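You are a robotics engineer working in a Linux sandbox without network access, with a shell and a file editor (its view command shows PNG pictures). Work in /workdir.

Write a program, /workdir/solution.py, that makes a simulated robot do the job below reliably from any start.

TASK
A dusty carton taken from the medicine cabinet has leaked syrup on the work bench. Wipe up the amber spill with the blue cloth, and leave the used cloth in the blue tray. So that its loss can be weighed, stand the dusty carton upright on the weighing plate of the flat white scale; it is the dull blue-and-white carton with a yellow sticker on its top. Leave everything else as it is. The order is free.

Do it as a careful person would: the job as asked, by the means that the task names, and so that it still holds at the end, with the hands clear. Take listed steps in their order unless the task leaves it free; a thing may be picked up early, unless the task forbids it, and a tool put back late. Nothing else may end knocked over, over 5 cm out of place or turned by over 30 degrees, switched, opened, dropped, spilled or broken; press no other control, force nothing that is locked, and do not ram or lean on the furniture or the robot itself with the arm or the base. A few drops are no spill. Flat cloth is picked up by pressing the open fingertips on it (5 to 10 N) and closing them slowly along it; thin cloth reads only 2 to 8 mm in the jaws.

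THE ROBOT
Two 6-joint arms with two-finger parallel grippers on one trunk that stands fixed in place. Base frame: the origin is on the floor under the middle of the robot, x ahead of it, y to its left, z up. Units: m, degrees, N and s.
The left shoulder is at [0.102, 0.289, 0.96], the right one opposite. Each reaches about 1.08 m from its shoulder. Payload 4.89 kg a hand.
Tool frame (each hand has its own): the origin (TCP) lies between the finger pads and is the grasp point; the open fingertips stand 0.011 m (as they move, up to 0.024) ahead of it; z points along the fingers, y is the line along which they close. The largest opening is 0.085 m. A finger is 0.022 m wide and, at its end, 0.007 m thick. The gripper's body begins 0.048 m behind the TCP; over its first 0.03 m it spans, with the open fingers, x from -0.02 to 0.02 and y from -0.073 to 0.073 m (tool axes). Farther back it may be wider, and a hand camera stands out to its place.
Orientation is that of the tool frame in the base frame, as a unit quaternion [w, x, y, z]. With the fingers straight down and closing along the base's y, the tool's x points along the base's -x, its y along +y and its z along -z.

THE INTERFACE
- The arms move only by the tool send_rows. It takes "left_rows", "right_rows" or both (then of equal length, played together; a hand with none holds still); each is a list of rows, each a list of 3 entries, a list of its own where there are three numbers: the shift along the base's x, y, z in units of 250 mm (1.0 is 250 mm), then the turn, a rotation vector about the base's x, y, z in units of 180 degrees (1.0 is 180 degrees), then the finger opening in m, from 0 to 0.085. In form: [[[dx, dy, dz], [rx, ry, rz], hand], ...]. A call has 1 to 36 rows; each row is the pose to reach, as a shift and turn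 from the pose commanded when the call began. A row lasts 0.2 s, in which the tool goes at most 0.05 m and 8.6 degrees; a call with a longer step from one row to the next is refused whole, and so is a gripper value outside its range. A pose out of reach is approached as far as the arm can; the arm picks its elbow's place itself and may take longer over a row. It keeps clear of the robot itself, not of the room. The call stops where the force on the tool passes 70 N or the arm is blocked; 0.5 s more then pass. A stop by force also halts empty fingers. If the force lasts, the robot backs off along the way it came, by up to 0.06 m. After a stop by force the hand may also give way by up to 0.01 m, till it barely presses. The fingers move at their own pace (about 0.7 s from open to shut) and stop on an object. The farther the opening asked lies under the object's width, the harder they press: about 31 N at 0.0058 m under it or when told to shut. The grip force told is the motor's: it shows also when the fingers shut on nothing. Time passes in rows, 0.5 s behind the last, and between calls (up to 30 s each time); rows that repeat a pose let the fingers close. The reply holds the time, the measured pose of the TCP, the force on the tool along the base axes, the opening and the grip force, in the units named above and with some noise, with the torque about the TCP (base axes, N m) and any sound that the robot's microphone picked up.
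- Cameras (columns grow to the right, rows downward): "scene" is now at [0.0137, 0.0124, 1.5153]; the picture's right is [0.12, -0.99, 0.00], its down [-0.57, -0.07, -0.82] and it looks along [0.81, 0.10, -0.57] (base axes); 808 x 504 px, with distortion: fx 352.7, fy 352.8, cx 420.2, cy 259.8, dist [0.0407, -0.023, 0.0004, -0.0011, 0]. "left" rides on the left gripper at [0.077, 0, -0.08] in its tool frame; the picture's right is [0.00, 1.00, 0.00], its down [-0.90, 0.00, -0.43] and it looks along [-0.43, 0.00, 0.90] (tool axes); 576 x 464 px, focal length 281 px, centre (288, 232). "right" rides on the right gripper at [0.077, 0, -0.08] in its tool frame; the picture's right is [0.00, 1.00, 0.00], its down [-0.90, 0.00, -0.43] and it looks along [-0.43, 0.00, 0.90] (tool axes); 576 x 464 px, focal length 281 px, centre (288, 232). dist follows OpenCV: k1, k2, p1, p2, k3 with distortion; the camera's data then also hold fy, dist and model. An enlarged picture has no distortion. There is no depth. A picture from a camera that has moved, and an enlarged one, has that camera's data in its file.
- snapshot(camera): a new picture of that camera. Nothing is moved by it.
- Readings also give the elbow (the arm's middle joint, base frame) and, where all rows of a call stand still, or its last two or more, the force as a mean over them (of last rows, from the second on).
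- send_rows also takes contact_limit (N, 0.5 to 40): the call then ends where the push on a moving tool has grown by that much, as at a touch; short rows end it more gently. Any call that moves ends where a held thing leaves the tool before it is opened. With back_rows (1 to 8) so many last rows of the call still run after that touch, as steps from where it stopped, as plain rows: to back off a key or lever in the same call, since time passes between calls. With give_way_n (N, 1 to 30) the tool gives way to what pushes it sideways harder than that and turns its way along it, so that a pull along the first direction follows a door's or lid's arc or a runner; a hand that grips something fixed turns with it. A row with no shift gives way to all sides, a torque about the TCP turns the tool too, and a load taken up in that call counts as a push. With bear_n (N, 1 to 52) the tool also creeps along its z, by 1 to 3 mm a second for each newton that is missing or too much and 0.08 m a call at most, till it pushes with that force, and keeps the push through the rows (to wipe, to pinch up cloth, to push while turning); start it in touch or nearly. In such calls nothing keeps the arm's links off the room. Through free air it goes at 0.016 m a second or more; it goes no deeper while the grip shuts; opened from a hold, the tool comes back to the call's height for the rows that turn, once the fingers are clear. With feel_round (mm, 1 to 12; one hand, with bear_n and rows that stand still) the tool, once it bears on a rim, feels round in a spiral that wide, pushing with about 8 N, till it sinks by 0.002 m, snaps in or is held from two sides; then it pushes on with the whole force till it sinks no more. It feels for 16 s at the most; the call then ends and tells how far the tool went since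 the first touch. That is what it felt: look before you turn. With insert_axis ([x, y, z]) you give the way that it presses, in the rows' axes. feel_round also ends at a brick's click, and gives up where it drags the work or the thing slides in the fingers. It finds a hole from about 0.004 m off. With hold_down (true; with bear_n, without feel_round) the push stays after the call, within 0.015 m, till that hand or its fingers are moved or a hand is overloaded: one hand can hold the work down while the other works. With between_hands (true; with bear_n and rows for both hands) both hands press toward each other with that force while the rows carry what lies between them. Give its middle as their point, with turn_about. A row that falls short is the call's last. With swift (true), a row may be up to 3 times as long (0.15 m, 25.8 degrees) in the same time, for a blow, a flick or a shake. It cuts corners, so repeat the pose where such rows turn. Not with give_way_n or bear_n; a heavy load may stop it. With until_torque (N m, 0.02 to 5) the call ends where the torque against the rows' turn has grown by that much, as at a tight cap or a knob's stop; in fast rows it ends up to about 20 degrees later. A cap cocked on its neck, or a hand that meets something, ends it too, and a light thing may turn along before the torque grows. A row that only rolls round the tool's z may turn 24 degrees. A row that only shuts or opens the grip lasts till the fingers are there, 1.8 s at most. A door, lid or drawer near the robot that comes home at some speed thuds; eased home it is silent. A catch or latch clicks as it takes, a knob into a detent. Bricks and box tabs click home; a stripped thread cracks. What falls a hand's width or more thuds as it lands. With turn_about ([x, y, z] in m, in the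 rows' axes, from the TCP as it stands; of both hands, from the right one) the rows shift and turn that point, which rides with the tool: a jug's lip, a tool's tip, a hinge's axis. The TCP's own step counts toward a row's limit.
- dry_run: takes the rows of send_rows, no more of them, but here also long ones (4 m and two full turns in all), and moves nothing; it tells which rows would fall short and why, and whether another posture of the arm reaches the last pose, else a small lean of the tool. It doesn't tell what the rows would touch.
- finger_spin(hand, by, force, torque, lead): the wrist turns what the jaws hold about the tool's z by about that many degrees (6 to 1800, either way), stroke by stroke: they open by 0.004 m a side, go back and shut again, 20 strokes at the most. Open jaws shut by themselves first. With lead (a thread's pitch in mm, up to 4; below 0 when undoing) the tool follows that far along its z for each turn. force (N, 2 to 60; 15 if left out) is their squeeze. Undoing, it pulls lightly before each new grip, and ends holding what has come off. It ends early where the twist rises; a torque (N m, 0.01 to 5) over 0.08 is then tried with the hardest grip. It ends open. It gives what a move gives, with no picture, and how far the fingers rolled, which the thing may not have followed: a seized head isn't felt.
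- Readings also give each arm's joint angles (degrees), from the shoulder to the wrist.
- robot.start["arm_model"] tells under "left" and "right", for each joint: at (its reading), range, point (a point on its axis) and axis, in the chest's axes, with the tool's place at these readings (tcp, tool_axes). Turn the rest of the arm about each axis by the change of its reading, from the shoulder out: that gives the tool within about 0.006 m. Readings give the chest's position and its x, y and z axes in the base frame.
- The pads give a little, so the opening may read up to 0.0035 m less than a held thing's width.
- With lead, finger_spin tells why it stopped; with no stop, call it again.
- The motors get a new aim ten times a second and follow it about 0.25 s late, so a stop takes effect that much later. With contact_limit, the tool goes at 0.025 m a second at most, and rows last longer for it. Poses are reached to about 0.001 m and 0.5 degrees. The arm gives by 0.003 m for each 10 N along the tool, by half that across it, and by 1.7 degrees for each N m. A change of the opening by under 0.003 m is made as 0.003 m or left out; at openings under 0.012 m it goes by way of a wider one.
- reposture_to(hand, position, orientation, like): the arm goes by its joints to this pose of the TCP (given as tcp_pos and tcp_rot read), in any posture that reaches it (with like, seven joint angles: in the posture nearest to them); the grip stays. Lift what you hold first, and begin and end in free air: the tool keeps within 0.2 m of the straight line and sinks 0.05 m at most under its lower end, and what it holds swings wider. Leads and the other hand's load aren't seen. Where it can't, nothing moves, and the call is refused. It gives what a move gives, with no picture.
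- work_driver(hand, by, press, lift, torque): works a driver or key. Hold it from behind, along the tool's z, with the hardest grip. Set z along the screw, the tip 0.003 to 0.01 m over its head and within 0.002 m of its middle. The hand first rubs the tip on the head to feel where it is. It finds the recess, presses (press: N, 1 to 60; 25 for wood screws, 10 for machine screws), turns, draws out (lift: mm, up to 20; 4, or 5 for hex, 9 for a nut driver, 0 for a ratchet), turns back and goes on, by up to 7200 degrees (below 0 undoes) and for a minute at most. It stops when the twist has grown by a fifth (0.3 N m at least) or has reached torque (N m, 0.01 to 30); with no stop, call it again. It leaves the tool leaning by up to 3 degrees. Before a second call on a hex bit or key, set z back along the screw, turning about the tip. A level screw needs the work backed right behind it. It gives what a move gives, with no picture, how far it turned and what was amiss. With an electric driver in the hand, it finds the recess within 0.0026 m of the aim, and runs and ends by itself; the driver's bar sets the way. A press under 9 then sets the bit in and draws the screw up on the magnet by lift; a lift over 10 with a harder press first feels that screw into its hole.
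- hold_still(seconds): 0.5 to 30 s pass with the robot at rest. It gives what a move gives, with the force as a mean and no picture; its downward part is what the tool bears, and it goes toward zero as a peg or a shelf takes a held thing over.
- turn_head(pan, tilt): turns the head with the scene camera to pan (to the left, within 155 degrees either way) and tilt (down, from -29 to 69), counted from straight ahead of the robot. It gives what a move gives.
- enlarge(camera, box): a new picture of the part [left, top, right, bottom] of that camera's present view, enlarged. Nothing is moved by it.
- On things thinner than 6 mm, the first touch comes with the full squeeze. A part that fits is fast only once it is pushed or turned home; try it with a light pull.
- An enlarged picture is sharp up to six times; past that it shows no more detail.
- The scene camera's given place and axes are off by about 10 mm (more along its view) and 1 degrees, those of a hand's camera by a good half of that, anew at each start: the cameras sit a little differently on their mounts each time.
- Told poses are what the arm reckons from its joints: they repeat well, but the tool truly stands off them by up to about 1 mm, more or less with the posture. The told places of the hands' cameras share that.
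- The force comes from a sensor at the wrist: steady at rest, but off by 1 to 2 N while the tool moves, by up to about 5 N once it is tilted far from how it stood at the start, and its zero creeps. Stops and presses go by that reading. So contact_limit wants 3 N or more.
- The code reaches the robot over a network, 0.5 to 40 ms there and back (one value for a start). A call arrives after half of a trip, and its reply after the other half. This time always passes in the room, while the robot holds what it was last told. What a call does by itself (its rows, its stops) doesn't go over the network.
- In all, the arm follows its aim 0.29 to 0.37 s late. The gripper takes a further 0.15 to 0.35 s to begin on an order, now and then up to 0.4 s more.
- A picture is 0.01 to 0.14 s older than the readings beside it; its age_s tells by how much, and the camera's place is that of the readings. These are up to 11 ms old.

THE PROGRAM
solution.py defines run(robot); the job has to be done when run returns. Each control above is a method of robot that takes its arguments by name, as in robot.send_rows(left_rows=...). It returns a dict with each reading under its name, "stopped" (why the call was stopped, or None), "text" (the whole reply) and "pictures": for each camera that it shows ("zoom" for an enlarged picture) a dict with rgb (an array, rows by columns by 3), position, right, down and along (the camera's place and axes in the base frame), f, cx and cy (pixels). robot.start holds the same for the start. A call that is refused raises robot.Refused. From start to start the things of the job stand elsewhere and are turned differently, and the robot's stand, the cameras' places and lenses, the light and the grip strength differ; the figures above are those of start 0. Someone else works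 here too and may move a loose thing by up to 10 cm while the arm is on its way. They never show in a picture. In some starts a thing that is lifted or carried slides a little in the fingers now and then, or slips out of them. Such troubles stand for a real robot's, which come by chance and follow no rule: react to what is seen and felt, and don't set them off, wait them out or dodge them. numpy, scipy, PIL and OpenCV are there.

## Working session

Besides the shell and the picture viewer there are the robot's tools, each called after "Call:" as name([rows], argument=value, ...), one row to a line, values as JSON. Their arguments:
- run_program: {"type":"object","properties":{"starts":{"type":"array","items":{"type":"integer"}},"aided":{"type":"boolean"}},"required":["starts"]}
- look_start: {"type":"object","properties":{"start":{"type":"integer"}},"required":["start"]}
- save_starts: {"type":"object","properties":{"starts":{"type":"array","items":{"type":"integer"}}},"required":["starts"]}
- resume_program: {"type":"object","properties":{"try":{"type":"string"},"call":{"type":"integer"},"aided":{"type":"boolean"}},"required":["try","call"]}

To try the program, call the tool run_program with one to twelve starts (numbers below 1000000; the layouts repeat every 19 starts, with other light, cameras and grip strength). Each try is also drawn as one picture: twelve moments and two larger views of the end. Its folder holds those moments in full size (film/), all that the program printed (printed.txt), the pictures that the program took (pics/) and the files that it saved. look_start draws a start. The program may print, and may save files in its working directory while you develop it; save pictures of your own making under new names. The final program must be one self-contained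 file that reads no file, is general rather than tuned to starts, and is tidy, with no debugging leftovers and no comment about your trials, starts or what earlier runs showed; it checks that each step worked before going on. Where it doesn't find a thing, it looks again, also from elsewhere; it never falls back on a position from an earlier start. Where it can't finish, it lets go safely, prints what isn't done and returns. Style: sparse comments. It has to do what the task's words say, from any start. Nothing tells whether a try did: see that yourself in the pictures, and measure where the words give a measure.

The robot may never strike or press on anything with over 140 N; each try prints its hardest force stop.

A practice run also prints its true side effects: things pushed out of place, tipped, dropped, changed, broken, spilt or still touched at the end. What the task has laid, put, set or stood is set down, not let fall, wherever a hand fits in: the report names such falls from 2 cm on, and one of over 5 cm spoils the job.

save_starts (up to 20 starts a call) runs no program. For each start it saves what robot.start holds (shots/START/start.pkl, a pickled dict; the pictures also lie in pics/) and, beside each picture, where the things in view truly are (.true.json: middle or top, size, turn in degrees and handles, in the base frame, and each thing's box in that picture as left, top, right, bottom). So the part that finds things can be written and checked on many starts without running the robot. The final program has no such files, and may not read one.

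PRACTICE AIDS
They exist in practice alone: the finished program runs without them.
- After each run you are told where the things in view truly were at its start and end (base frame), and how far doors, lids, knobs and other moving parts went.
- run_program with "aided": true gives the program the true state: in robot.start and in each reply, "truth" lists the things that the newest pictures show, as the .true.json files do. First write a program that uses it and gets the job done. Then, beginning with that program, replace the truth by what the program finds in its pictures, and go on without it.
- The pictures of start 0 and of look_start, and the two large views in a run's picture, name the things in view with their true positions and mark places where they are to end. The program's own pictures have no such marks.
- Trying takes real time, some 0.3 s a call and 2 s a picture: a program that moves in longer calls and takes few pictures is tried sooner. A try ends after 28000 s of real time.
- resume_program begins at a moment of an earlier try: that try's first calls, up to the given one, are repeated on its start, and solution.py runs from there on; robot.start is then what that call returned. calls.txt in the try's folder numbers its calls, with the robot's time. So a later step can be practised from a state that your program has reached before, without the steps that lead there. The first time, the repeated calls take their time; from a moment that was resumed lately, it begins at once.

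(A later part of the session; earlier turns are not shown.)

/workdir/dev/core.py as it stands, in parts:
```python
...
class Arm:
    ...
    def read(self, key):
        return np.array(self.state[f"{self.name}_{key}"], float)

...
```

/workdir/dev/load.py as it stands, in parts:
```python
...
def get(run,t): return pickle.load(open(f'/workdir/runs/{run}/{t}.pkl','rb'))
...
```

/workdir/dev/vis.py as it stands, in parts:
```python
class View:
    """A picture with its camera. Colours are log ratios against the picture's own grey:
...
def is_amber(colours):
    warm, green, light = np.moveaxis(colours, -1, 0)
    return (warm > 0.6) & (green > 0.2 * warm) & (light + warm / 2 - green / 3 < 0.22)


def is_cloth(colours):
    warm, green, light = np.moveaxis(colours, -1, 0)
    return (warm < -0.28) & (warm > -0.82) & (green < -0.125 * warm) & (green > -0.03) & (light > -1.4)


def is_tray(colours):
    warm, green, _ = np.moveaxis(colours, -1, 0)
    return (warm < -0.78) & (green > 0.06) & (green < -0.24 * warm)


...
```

```bash
cd /workdir; ls; ls dev runs; cat dev/core.py; cat dev/vis.py
```

```text
dev
pics
runs
shots
solution.py
start0
dev:
C.pkl
a.png
b.png
base.py
cal1.py
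core.py
e1.py
e2.py
e3.py
e4.py
load.py
m0.png
m1.png
m2.png
m3.png
mont.py
res.pkl
stat1.py
summ.py
t1.py
t2.py
t3.py
t4.py
vis.py

runs:
002_start0
003_start9
004_start9
005_start0
005_start1
005_start10
005_start12
005_start14
005_start2
005_start3
005_start4
005_start5
005_start6
005_start7
005_start8
import math
from collections import namedtuple

import cv2
import numpy as np
from scipy import ndimage, optimize
from scipy.spatial.transform import Rotation

BENCH_Z = 0.80
OPEN = 0.085
CARTON_SIDE, CARTON_HEIGHT = 0.045, 0.11
CARTON_SCORE = 0.2
UP = np.array([0.0, 0.0, 1.0])
FINGERS_DOWN = Rotation.from_quat([0, 1, 0, 0])


def heading(angle):
    return np.array([math.cos(math.radians(angle)), math.sin(math.radians(angle)), 0.0])


def bearing(vector):
    return math.degrees(math.atan2(vector[1], vector[0]))


def at_height(point, z):
    return np.array([point[0], point[1], z])


def tool(yaw=0.0, lean=0.0):
    """Fingers down, camera looking toward `yaw`, then fingertips swung that way by `lean`."""
    return Rotation.from_euler("ZY", [yaw, -lean], degrees=True) * FINGERS_DOWN


class Arm:
    def __init__(self, robot, name, state):
        self.robot, self.name, self.state = robot, name, state
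        self.opening = OPEN
        model = robot.start["arm_model"][name]
        chest = np.array(robot.start["chest axes"]).T
        origin = np.array(robot.start["chest position"])
        self.axes = np.array(model["axis"]) @ chest.T
        self.points = np.array(model["point"]) @ chest.T + origin
        self.zero = np.array(model["at"])
        self.limits = np.array(model["range"])
        self.home = (chest @ model["tcp"] + origin, Rotation.from_matrix(chest @ np.array(model["tool_axes"]).T))
        self.base = self.points[0]

    def read(self, key):
        return np.array(self.state[f"{self.name}_{key}"], float)

    @property
    def pos(self):
        return self.read("tcp_pos")

    @property
    def rot(self):
        return Rotation.from_quat(np.roll(self.read("tcp_rot"), -1))

    @property
    def width(self):
        return float(self.read("width"))

    def forward(self, joints):
        turns = Rotation.from_rotvec(self.axes * np.radians(joints - self.zero)[:, None]).as_matrix()
        matrix, shift, axes, points = np.eye(3), np.zeros(3), [], []
        for turn, axis, point in zip(turns, self.axes, self.points):
            axes.append(matrix @ axis)
            points.append(matrix @ point + shift)
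            shift = shift + matrix @ (point - turn @ point)
            matrix = matrix @ turn
        return matrix @ self.home[0] + shift, Rotation.from_matrix(matrix) * self.home[1], np.array(axes), np.array(points)

    def solve(self, pos, rot, joints=None):
        """Joint angles for the pose with a margin to every limit, or None."""
        joints = self.read("joint angles") if joints is None else joints.copy()
        for _ in range(40):
            p, r, axes, points = self.forward(joints)
            error = np.r_[pos - p, 0.3 * (rot * r.inv()).as_rotvec()]
            if np.linalg.norm(error) < 5e-4:
                margin = np.minimum(joints - self.limits[:, 0], self.limits[:, 1] - joints)
                good = np.delete(margin, 2).min() > 6 and joints[3] > 20 and 25 < joints[5] < 155
                return joints if good else None
            jacobian = np.vstack([np.cross(axes, p - points).T, 0.3 * axes.T])
            step = np.degrees(jacobian.T @ np.linalg.solve(jacobian @ jacobian.T + 1e-5 * np.eye(6), error))
            joints += step * min(1.0, 20 / np.abs(step).max())
            joints[3] = max(joints[3], 10)
        return None

    def send(self, rows, **options):
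        reply = self.robot.send_rows(**{f"{self.name}_rows": rows}, **options)
        self.state.update(reply)
        LOG(self, reply)
        return reply["stopped"]

    def move(self, pos=None, rot=None, opening=None, step=0.04, turn=8.0, **options):
        """Straight line to the pose; returns why it was stopped, or None."""
        pos = self.pos if pos is None else np.asarray(pos, float)
        rot = self.rot if rot is None else rot
        self.opening = self.opening if opening is None else opening
        while True:
            shift, spin = pos - self.pos, (rot * self.rot.inv()).as_rotvec()
            count = max(1, math.ceil(np.linalg.norm(shift) / step), math.ceil(math.degrees(np.linalg.norm(spin)) / turn))
            rows = [[(shift * k / count / 0.25).tolist(), (spin * k / count / math.pi).tolist(), self.opening]
                    for k in range(1, min(count, 36) + 1)]
            stopped = self.send(rows, **options)
            if stopped or count <= 36:
                return stopped

    def grip(self, opening):
        self.opening = opening
        return self.send([[[0, 0, 0], [0, 0, 0], opening]])


def LOG(arm, r):
    n = arm.name
    print('  %6.1f'%r['t'], n, r[n+'_tcp_pos'], 'F', r[n+'_contact_force'], 'w', r[n+'_width'], 'g', r[n+'_grip_force'], 'el %.0f'%r[n+'_joint angles'][3], (r['stopped'] or '')[:110], [l for l in r['text'].split('\n') if 'sound' in l or 'hear' in l or 'short' in l] or '')


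class View:
    """A picture with its camera. Colours are log ratios against the picture's own grey:
    warm (red over blue), green (over the other two) and light."""

    def __init__(self, picture, correction=np.zeros(3)):
        self.picture = picture
        self.axes = np.array([picture["right"], picture["down"], picture["along"]])
        self.origin = picture["position"] + correction @ self.axes
        self.size = np.array(picture["rgb"].shape[1::-1])
        red, green, blue = cv2.split(np.log(cv2.GaussianBlur(picture["rgb"].astype(np.float32), (0, 0), 0.8) + 4))
        colours = np.dstack([red - blue, green - (red + blue) / 2, (red + green + blue) / 3])
        grey = (np.abs(colours[..., 2] - 4.8) < 0.65) & (np.abs(colours[..., 0] - 0.05) < 0.3) & (np.abs(colours[..., 1]) < 0.08)
        self.colours = colours - np.median(colours[grey] if grey.any() else colours.reshape(-1, 3), axis=0)

    def project(self, points):
        x, y, z = np.moveaxis((points - self.origin) @ self.axes.T, -1, 0)
        x, y = x / np.maximum(z, 1e-3), y / np.maximum(z, 1e-3)
        if "dist" in self.picture:
            k1, k2, p1, p2, k3 = self.picture["dist"]
            r2 = np.minimum(x * x + y * y, 3.0)
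            k = 1 + r2 * (k1 + r2 * (k2 + r2 * k3))
            x, y = x * k + 2 * p1 * x * y + p2 * (r2 + 2 * x * x), y * k + p1 * (r2 + 2 * y * y) + 2 * p2 * x * y
        f = self.picture["f"]
        return np.stack([self.picture["cx"] + f * x, self.picture["cy"] + self.picture.get("fy", f) * y], -1)

    def sees(self, points, border=0):
        pixels = self.project(points)
        return np.all((pixels > border) & (pixels < self.size - border), axis=-1)

    def sample(self, points, image=None):
        """The image (by default the colours) at a two-dimensional array of points in the room."""
        pixels = (self.project(points) - 0.5).astype(np.float32)
        return cv2.remap(self.colours if image is None else image, pixels, None, cv2.INTER_LINEAR)


def grid(*axes):
    return np.stack(np.meshgrid(*axes, indexing="ij"), -1)


def span(half, step):
    count = round(half / step)
    return np.arange(-count, count + 1) * step


def camera_correction(arm, pictures):
    """How far the hand camera sits off its told place, in its own axes, from where the open fingertips show.
    The pictures share the fingers but not the background; the last one is of the present pose."""
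    view = View(pictures[-1])
    light = np.max([View(picture).colours[..., 2] for picture in pictures], axis=0)
    light = np.clip(light, -1.1, -0.4)
    edge = [((-0.011, z), (-1, 0)) for z in np.arange(-0.016, 0.0071, 0.0015)]
    edge += [((x, 0.011), (0, 1)) for x in np.arange(-0.007, 0.0071, 0.001)]
    edge += [((0.0098, 0.0098), (0.7, 0.7)), ((-0.0098, 0.0098), (-0.7, 0.7))] * 4
    rim = np.array([(x, side * arm.width / 2, z) for (x, z), _ in edge for side in (-1, 1)])
    outward = np.array([(x, 0, z) for _, (x, z) in edge for _ in (-1, 1)])
    best = np.zeros(3)
    for reach, step, gap in ((0.024, 0.0016, 0.003), (0.003, 0.0003, 0.0015)):
        shifts = best + grid(span(reach, step), span(reach, step), span(reach, step)).reshape(-1, 3) * [0.8, 0.8, 1.8]
        inner, outer = (view.sample(arm.pos + arm.rot.apply(rim + sign * gap * outward) - (shifts @ view.axes)[:, None], light)
                        for sign in (-1, 1))
        contrast = (outer - inner).mean(axis=1)
        best = shifts[np.argmax(contrast)]
    return best, contrast.max()


Place = namedtuple("Place", "pos yaw score")


def ramp(value, low, high):
    return np.clip((value - low) / (high - low), 0, 1)


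def patch(centre, reach, step):
    """A level square of points round `centre`."""
    return centre + grid(span(reach, step), span(reach, step), [0.0])[:, :, 0]


def turned(points, yaw):
    return points @ np.array([heading(yaw), heading(yaw + 90), UP])


def is_amber(colours):
    warm, green, light = np.moveaxis(colours, -1, 0)
    return (warm > 0.6) & (green > 0.2 * warm) & (light + warm / 2 - green / 3 < 0.22)


def is_cloth(colours):
    warm, green, light = np.moveaxis(colours, -1, 0)
    return (warm < -0.28) & (warm > -0.82) & (green < -0.125 * warm) & (green > -0.03) & (light > -1.4)


def is_tray(colours):
    warm, green, _ = np.moveaxis(colours, -1, 0)
    return (warm < -0.78) & (green > 0.06) & (green < -0.24 * warm)


def blobs(mask, points, least):
    """The connected parts of at least `least` square metres as lists of points, largest first."""
    labels, count = ndimage.label(mask)
    areas = np.bincount(labels.ravel())[1:] * np.linalg.norm(points[0, 1] - points[0, 0]) ** 2
    return [points[labels == index + 1] for index in np.argsort(-areas) if areas[index] >= least]


def find_blob(view, test, centre, reach, least):
    step = 0.002
    points = patch(centre, reach, step)
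    mask = ndimage.binary_closing(test(view.sample(points)))
    found = blobs(ndimage.binary_opening(mask, iterations=4) , points, least)
    if not found:
        return None
    return min(blobs(mask, points, least), key=lambda part: np.abs(part - found[0][0]).sum(axis=1).min())


def carton_model():
    """Points on and just round the faces of the carton (origin at the top's middle, x toward the sticker),
    with their face's normal, the normal of a face that would hide them, and their print: 1 yellow, -1 blue."""
    half, parts = CARTON_SIDE / 2, []
    across = np.arange(-half - 0.00225, half + 0.003, 0.0015)
    a, b = grid(across, across).reshape(-1, 2).T
    beyond = np.column_stack([np.sign(a) * (abs(a) > half), np.sign(b) * (abs(b) > half), 0 * a])
    ink = 1.0 * ((a > 0.007) & (a < 0.021) & (abs(b) < 0.021)) - (a < 0.006)
    parts.append((np.column_stack([a, b, 0 * a]), UP + 0 * beyond, beyond, ink))
    depths = np.r_[np.arange(0.0007, 0.045, 0.0014), np.arange(0.047, CARTON_HEIGHT, 0.005)]
    b, down = grid(across, depths).reshape(-1, 2).T
    for side in range(4):
        ink = -1.0 * (down < 0.0056)
        if side == 0:
            ink = -1.0 * ((down < 0.038 - b / 4) | (down > 0.098) | ((down < 0.082) & (down > 0.073 - b / 3)))
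            ink[(abs(down - 0.032) < 0.006) & (abs(b) < 0.0185)] = 1
        normal, right = heading(90 * side), heading(90 * side + 90)
        beyond = np.outer(np.sign(b) * (abs(b) > half), right)
        parts.append((half * normal + np.outer(b, right) - np.outer(down, UP), normal + 0 * beyond, beyond, ink))
    points, normals, beyond, ink = (np.concatenate(column) for column in zip(*parts))
    edges = np.abs(beyond).sum(axis=1)
    return [column[edges < 1.2] for column in (points, normals, beyond, ink * (edges == 0))]


CARTON_MODEL = carton_model()


def carton_print(view):
    warm, green, _ = cv2.split(view.colours)
    yellow = ramp(warm, 0.0, 0.2) * ramp(green, 0.02, 0.07) * ramp(warm, 1.15, 0.9)
    blue = ramp(-warm, 0.12, 0.38) * ramp(green / np.maximum(-warm, 0.1), 0.08, 0.15)
    return yellow - blue


def carton_matcher(view, image, pos, yaw):
    """A function that scores places near this one by how well the picture shows the carton there."""
    points, normals, beyond, ink = CARTON_MODEL
    sight = turned(view.origin - pos, -yaw) - points
    weight = np.sum(sight * normals, axis=1) / np.linalg.norm(sight, axis=1)
    shown = (weight > 0.1) & (np.sum(sight * beyond, axis=1) <= 0) & view.sees(pos + turned(points, yaw), 4)
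    points, weight, ink = points[shown], weight[shown], ink[shown]
    total = weight @ ink ** 2

    def score(pos, yaw):
        if total < 60:
            return 0.0
        return 1 - weight @ (view.sample((pos + turned(points, yaw))[None], image)[0] - ink) ** 2 / total

    return score


def fit_carton(view, image, place, with_height):
    steps = np.array([[0.003, 0, 0, 0], [0, 0.003, 0, 0], [0, 0, 0, 5.0]])
    if with_height:
        sight = place.pos - view.origin
        steps = np.vstack([steps, np.r_[0.04 * sight, 0]])
    pose = np.r_[place.pos, place.yaw]
    for _ in range(2):
        score = carton_matcher(view, image, pose[:3], pose[3])
        result = optimize.minimize(lambda v: -score(pose[:3] + v @ steps[:, :3], pose[3] + v @ steps[:, 3]),
                                   np.zeros(len(steps)), method="Nelder-Mead",
                                   options=dict(initial_simplex=np.eye(len(steps) + 1, len(steps), -1), xatol=0.03, fatol=1e-3))
        pose = pose + result.x @ steps
    return Place(pose[:3], pose[3], -result.fun)


def find_carton(view, centre, reach, with_height=False):
    """The standing carton whose top lies at about the height of `centre`, or None."""
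    image, step = carton_print(view), 0.002
    points = patch(centre, reach, step)
    plan = view.sample(points, image)
    yellow = ndimage.gaussian_filter(np.maximum(plan, 0), 2.5)
    blue = ndimage.maximum_filter(ndimage.gaussian_filter(np.maximum(-plan, 0), 3), 21)
    promise = yellow * blue
    peaks = np.argwhere((promise == ndimage.maximum_filter(promise, 7)) & (promise > 0.12))
    guesses = []
    for row, column in sorted(peaks, key=lambda peak: -promise[tuple(peak)])[:14]:
        tries = []
        for yaw in range(0, 360, 20):
            for aside in (-0.011, 0, 0.011):
                pos = points[row, column] - 0.014 * heading(yaw) + aside * heading(yaw + 90)
                tries.append(Place(pos, yaw, carton_matcher(view, image, pos, yaw)(pos, yaw)))
        guesses.append(max(tries, key=lambda place: place.score))
    fits = [fit_carton(view, image, guess, with_height) for guess in sorted(guesses, key=lambda place: -place.score)[:3]]
    best = max(fits, key=lambda place: place.score, default=None)
    return best if best and best.score > CARTON_SCORE else None


def find_rectangle(view, image, size, centre, reach, known=None):
    """The place of a level rectangle inside whose outline `image` is higher than outside. Yaw is its long way."""
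    half = np.array([*size, 0]) / 2
    along = np.linspace(-0.85, 0.85, 14)
    sides = [(sign * np.eye(3)[axis], np.eye(3)[1 - axis]) for axis in (0, 1) for sign in (-1, 1)]
    outward = np.repeat([normal for normal, _ in sides], len(along), axis=0)
    rim = np.concatenate([half * (normal + np.outer(along, way)) for normal, way in sides])
    if known is not None:
        image = np.where(known, image, np.nan)
    best = Place(centre, 0.0, 0.0)
    for reach, step, swing, turn, gap in ((reach, 0.01, 90, 6, 0.01), (0.012, 0.002, 6, 1.5, 0.004)):
        places, tries = patch(best.pos, reach, step).reshape(-1, 1, 3), []
        for yaw in best.yaw + span(swing, turn):
            inner, outer = (places + turned(rim + sign * gap * outward, yaw) for sign in (-1, 1))
            rise = np.nan_to_num(view.sample(inner, image) - view.sample(outer, image)) * view.sees(outer, 2)
            score = np.clip(rise, -1, 1).mean(axis=1)
            tries.append(Place(places[np.argmax(score), 0], yaw, score.max()))
        best = max(tries, key=lambda place: place.score)
    return best
```

```bash
cd /workdir; cat dev/load.py; cat dev/t4.py; cat dev/e4.py; cat dev/mont.py
```

```text
import pickle,types,sys,os,glob,time
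exec(open('/workdir/dev/core.py').read()); exec(open('/workdir/dev/vis.py').read())
CN='multivitamin carton dated'
def get(run,t): return pickle.load(open(f'/workdir/runs/{run}/{t}.pkl','rb'))
def startof(s): return pickle.load(open(f'/workdir/shots/{s}/start.pkl','rb'))
def armof(s,n,st): return Arm(types.SimpleNamespace(start=startof(s)),n,st)
S12=[0,1,2,3,4,5,6,7,8,10,12,14]
exec(open('/workdir/dev/load.py').read())
C=pickle.load(open('dev/C.pkl','rb'))
def err(f,T):
    if f is None: return 'None'
    c=np.array(T[CN]['centre'])+0.055*UP
    return '%.2f [%4.0f %4.0f %4.0f] %4.1f'%(f.score,*((f.pos-c)*1000),(f.yaw-T[CN]['yaw']+90+180)%360-180)
for s in S12:
    n='left' if s in(7,8) else 'right'; out=[]; t0=time.time()
    for t in ('s_zoom','s_zoom2','c_high','c_low0','c_placed'):
        p,T,st=get(f'005_start{s}',t)
        if t[0]=='s': f=find_carton(View(p),np.array([0.85,0.05,0.91]),0.45)
        else: f=find_carton(View(p,C[s,n]),np.array(T[CN]['centre'])+[0.02,0.02,0.055],0.15,True)
        out.append(err(f,T))
    print('%2d'%s,' | '.join(out),'%.1fs'%(time.time()-t0))
def tr(r, name):
    for t in r['truth']:
        if t['name'].startswith(name): return t
CN='multivitamin carton dated'
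def run(robot):
    import time
    st = dict(robot.start)
    L, R = Arm(robot,'left',st), Arm(robot,'right',st)
    known={}
    def note(r):
        for n in (CN,'cleaning cloth','blue stock tray','bench scale pan'):
            t=tr(r,n)
            if t:
                key=(t.get('centre',t.get('top')),t.get('yaw'),t.get('tilt'))
                if n in known and known[n][1]!=key: print('TRUTH',n,key)
                known[n]=(t,key)
        return r
    def snap(c, tag):
        r=note(robot.snapshot(camera=c)); keep(r['pictures'][c],tag,r)
    def zoom(c, box, tag):
        r=note(robot.enlarge(camera=c, box=[int(b) for b in box])); keep(r['pictures']['zoom'],tag,r)
    def keep(p,tag,r):
        import pickle
        pickle.dump((p,{n:v[0] for n,v in known.items()},{k:v for k,v in st.items() if k not in('pictures','truth')}),open(tag+'.pkl','wb'))
    note(robot.start)
    L.move([0.45,0.58,1.15], tool())
    R.move([0.45,-0.55,1.15], tool())
    robot.turn_head(pan=8, tilt=42)
    snap('scene','s_full')
    zoom('scene',[230,130,630,380],'s_zoom')
    c = np.array(known[CN][0]['centre']); yaw=known[CN][0]['yaw']
    pan = np.array(known['bench scale pan'][0]['top'])
    best=None
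    for lean in (0,10,20,30,40):
        for arm in (R,L):
            rad=bearing(c-arm.base)
            y=rad+(yaw-rad+45)%90-45
            if -0.04>c[1]-pan[1]-0.17 and c[0]>pan[0]+0.08: y=(yaw+45)%90-45
            g=at_height(c,0.885)
            py=bearing(pan-arm.base)
            if all(arm.solve(p,tool(yy,lean)) is not None for p,yy in ((g,y),(g+0.07*UP,y),(at_height(pan,0.97),py))) and best is None: best=(arm,y,lean,py)
    arm,y,lean,py=best; print('plan',arm.name,y,lean,py)
    T=tool(y,lean); z=T.apply([0,0,1])
    arm.move(g+0.06*UP-0.12*z,T); snap(arm.name,'c_high')
    for k in range(3):
        c = np.array(known[CN][0]['centre']); yaw=known[CN][0]['yaw']; y=y+(yaw-y+45)%90-45; T=tool(y,lean); g=at_height(c,0.885)
        arm.move(g+0.075*UP,T); snap(arm.name,'c_low%d'%k)
        if np.linalg.norm(np.array(known[CN][0]['centre'])-c)<0.004: break
    arm.move(g,T,step=0.02); snap(arm.name,'c_around')
    arm.grip(0.036)
    arm.move(g+0.035*UP,step=0.01); snap(arm.name,'c_held')
    s=arm.move(at_height([pan[0],min(c[1],pan[1]+0.2)],0.92),tool(py,lean),step=0.02)
    if not s: s=arm.move(at_height(pan,0.92),tool(py,lean),step=0.02)
    snap(arm.name,'c_held2')
    if not s: arm.move(at_height(pan,0.88),step=0.004,contact_limit=4)
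    arm.grip(OPEN)
    arm.move(arm.pos+0.09*UP,step=0.02); snap(arm.name,'c_placed')
    arm.move([0.45,-0.55,1.15] if arm is R else [0.45,0.58,1.15], tool())
    zoom('scene',[230,130,630,380],'s_zoom2')
    t=np.array(known['blue stock tray'][0]['centre'])
    L.move([t[0]-0.05,t[1],1.12],tool()); snap('left','tray')
    c=np.array(known['cleaning cloth'][0]['centre'])
    L.move([0.74,c[1]-0.04,1.03],tool()); snap('left','spill')
    y=bearing(c-L.base)+7
    L.move(at_height(c,0.96)-0.14*heading(y),tool(y,20)); snap('left','cloth')
    L.move(at_height(c,0.88)-0.07*heading(y),tool(y,30)); snap('left','cloth2')
    L.move([0.7,0.3,1.1],tool())
    zoom('scene',[230,130,630,380],'s_zoom3')
import sys,cv2,numpy as np,os
out=sys.argv[1]; cols=int(sys.argv[2]); W=int(sys.argv[3]); fs=sys.argv[4:]
ims=[]
for f in fs:
    im=cv2.imread(f); h,w=im.shape[:2]
    im=cv2.resize(im,(W,int(h*W/w)),interpolation=cv2.INTER_AREA if W<w else cv2.INTER_CUBIC)
    lab=f.replace('runs/','').replace('pics/','').replace('.png','')[-32:]
    cv2.putText(im,lab,(4,14),0,0.45,(0,0,255),1); ims.append(im)
rows=[]
for i in range(0,len(ims),cols):
    r=ims[i:i+cols]; H=max(x.shape[0] for x in r)
    r=[np.pad(x,((0,H-x.shape[0]),(0,0),(0,0))) for x in r]+[np.zeros((H,W,3),np.uint8)]*(cols-len(r))
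    rows.append(np.hstack(r))
cv2.imwrite(out,np.vstack(rows))
```

```bash
cd /workdir; ls runs/005_start0 runs/005_start0/pics; python3 dev/mont.py dev/m0.png 3 640 $(for s in 0 1 3 5 7 12; do ls runs/005_start$s/pics/*zoom*.png | head -1; done); python3 - <<'E'
import pickle
p,T,st=pickle.load(open('runs/005_start0/s_zoom.pkl','rb'))
print({k:(v.shape if k=='rgb' else v) for k,v in p.items()}); print(T)
E
```

```text
runs/005_start0:
c_around.pkl
c_held.pkl
c_held2.pkl
c_high.pkl
c_low0.pkl
c_placed.pkl
calls.txt
cloth.pkl
cloth2.pkl
film
film.png
pics
printed.txt
s_full.pkl
s_zoom.pkl
s_zoom2.pkl
s_zoom3.pkl
solution.py
spill.pkl
tray.pkl

runs/005_start0/pics:
000_left.json
000_left.png
000_right.json
000_right.png
000_scene.json
000_scene.png
005_scene.json
005_scene.png
006_zoom.json
006_zoom.png
008_right.json
008_right.png
011_right.json
011_right.png
013_right.json
013_right.png
016_right.json
016_right.png
020_right.json
020_right.png
025_right.json
025_right.png
027_zoom.json
027_zoom.png
030_left.json
030_left.png
032_left.json
032_left.png
034_left.json
034_left.png
037_left.json
037_left.png
039_zoom.json
039_zoom.png
{'position': array([0.0079, 0.0132, 1.5032]), 'right': array([ 0.1386, -0.9903,  0.    ]), 'down': array([-0.6628, -0.0928, -0.743 ]), 'along': array([ 0.7358,  0.103 , -0.6693]), 'f': 718.3, 'cx': 383.8, 'cy': 263.0, 'age_s': 0.05, 'rgb': (507, 808, 3)}
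{'multivitamin carton dated': {'name': 'multivitamin carton dated 01/27', 'centre': [0.658, 0.131, 0.855], 'size': [0.045, 0.045, 0.11], 'yaw': 33.0, 'tilt': 0, 'foot_top_z': [0.8, 0.91]}, 'cleaning cloth': {'name': 'cleaning cloth', 'centre': [1.009, 0.152, 0.81], 'corners': [[0.96, 0.07, 0.801], [1.099, 0.102, 0.804], [1.063, 0.244, 0.801], [0.897, 0.188, 0.801]], 'top_z': 0.834, 'own_corners': [[1.099, 0.102, 0.804], [0.96, 0.07, 0.801], [0.897, 0.188, 0.801], [1.063, 0.244, 0.801]], 'lies_open': 0.51}, 'blue stock tray': {'name': 'blue stock tray', 'centre': [0.72, 0.435, 0.825], 'size': [0.19, 0.3, 0.05], 'yaw': 157.0, 'tilt': 0, 'foot_top_z': [0.8, 0.85]}, 'bench scale pan': {'name': 'bench scale pan', 'top': [0.74, -0.248, 0.818], 'size': [0.146, 0.14], 'yaw': 180.0}}
```

View /workdir/dev/m0.png

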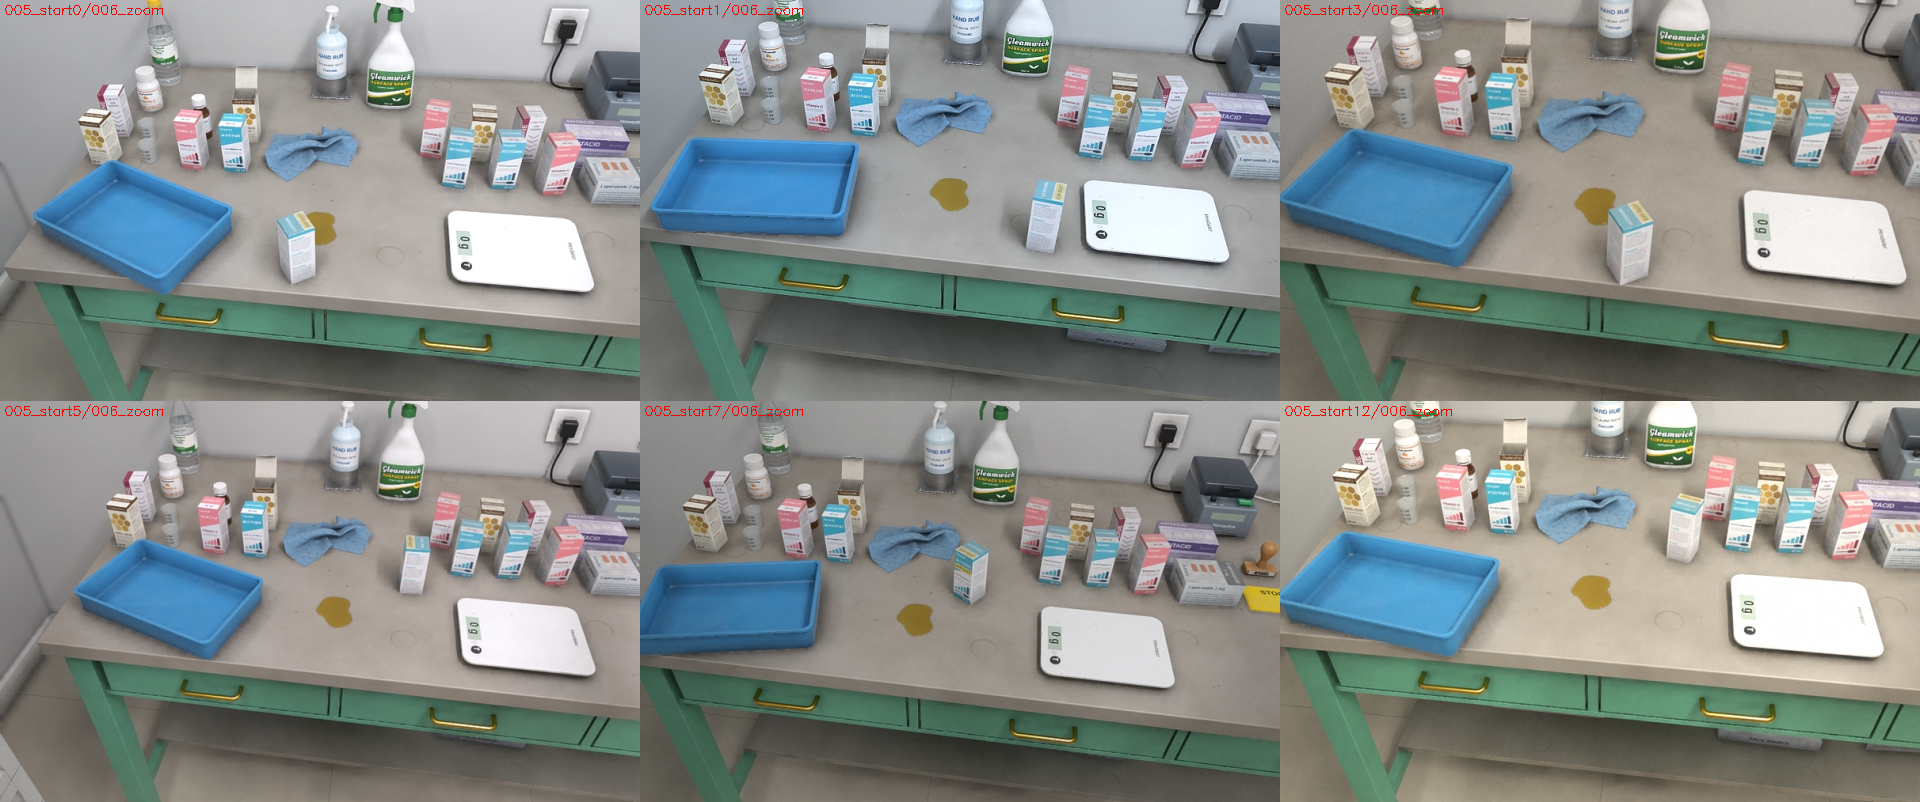

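```bash
cd /workdir; cat > dev/t5.py <<'E'
exec(open('/workdir/dev/load.py').read())
tags=sys.argv[1].split(','); SS=[int(a) for a in sys.argv[2].split(',')]
ims=[]
for s in SS:
  for t in tags:
    p,T,st=get(f'005_start{s}',t); v=View(p)
    im=(p['rgb']*0.6).astype(np.uint8)
    im[is_amber(v.colours)]=(255,0,0); im[is_cloth(v.colours)]=(0,255,0); im[is_tray(v.colours)]=(255,0,255)
    im=cv2.resize(im[...,::-1],(480,330),interpolation=cv2.INTER_AREA); cv2.putText(im,f'{s} {t}',(4,14),0,0.5,(0,255,255),1); ims.append(im)
while len(ims)%4: ims.append(ims[0]*0)
cv2.imwrite('dev/m0.png',np.vstack([np.hstack(ims[i:i+4]) for i in range(0,len(ims),4)]))
E
python3 dev/t5.py s_zoom 0,1,2,3,4,5,6,7,8,10,12,14; cp dev/m0.png dev/m1.png; python3 dev/t5.py tray,spill,cloth,cloth2 0,2,4,7
```

```text
(no output)
```

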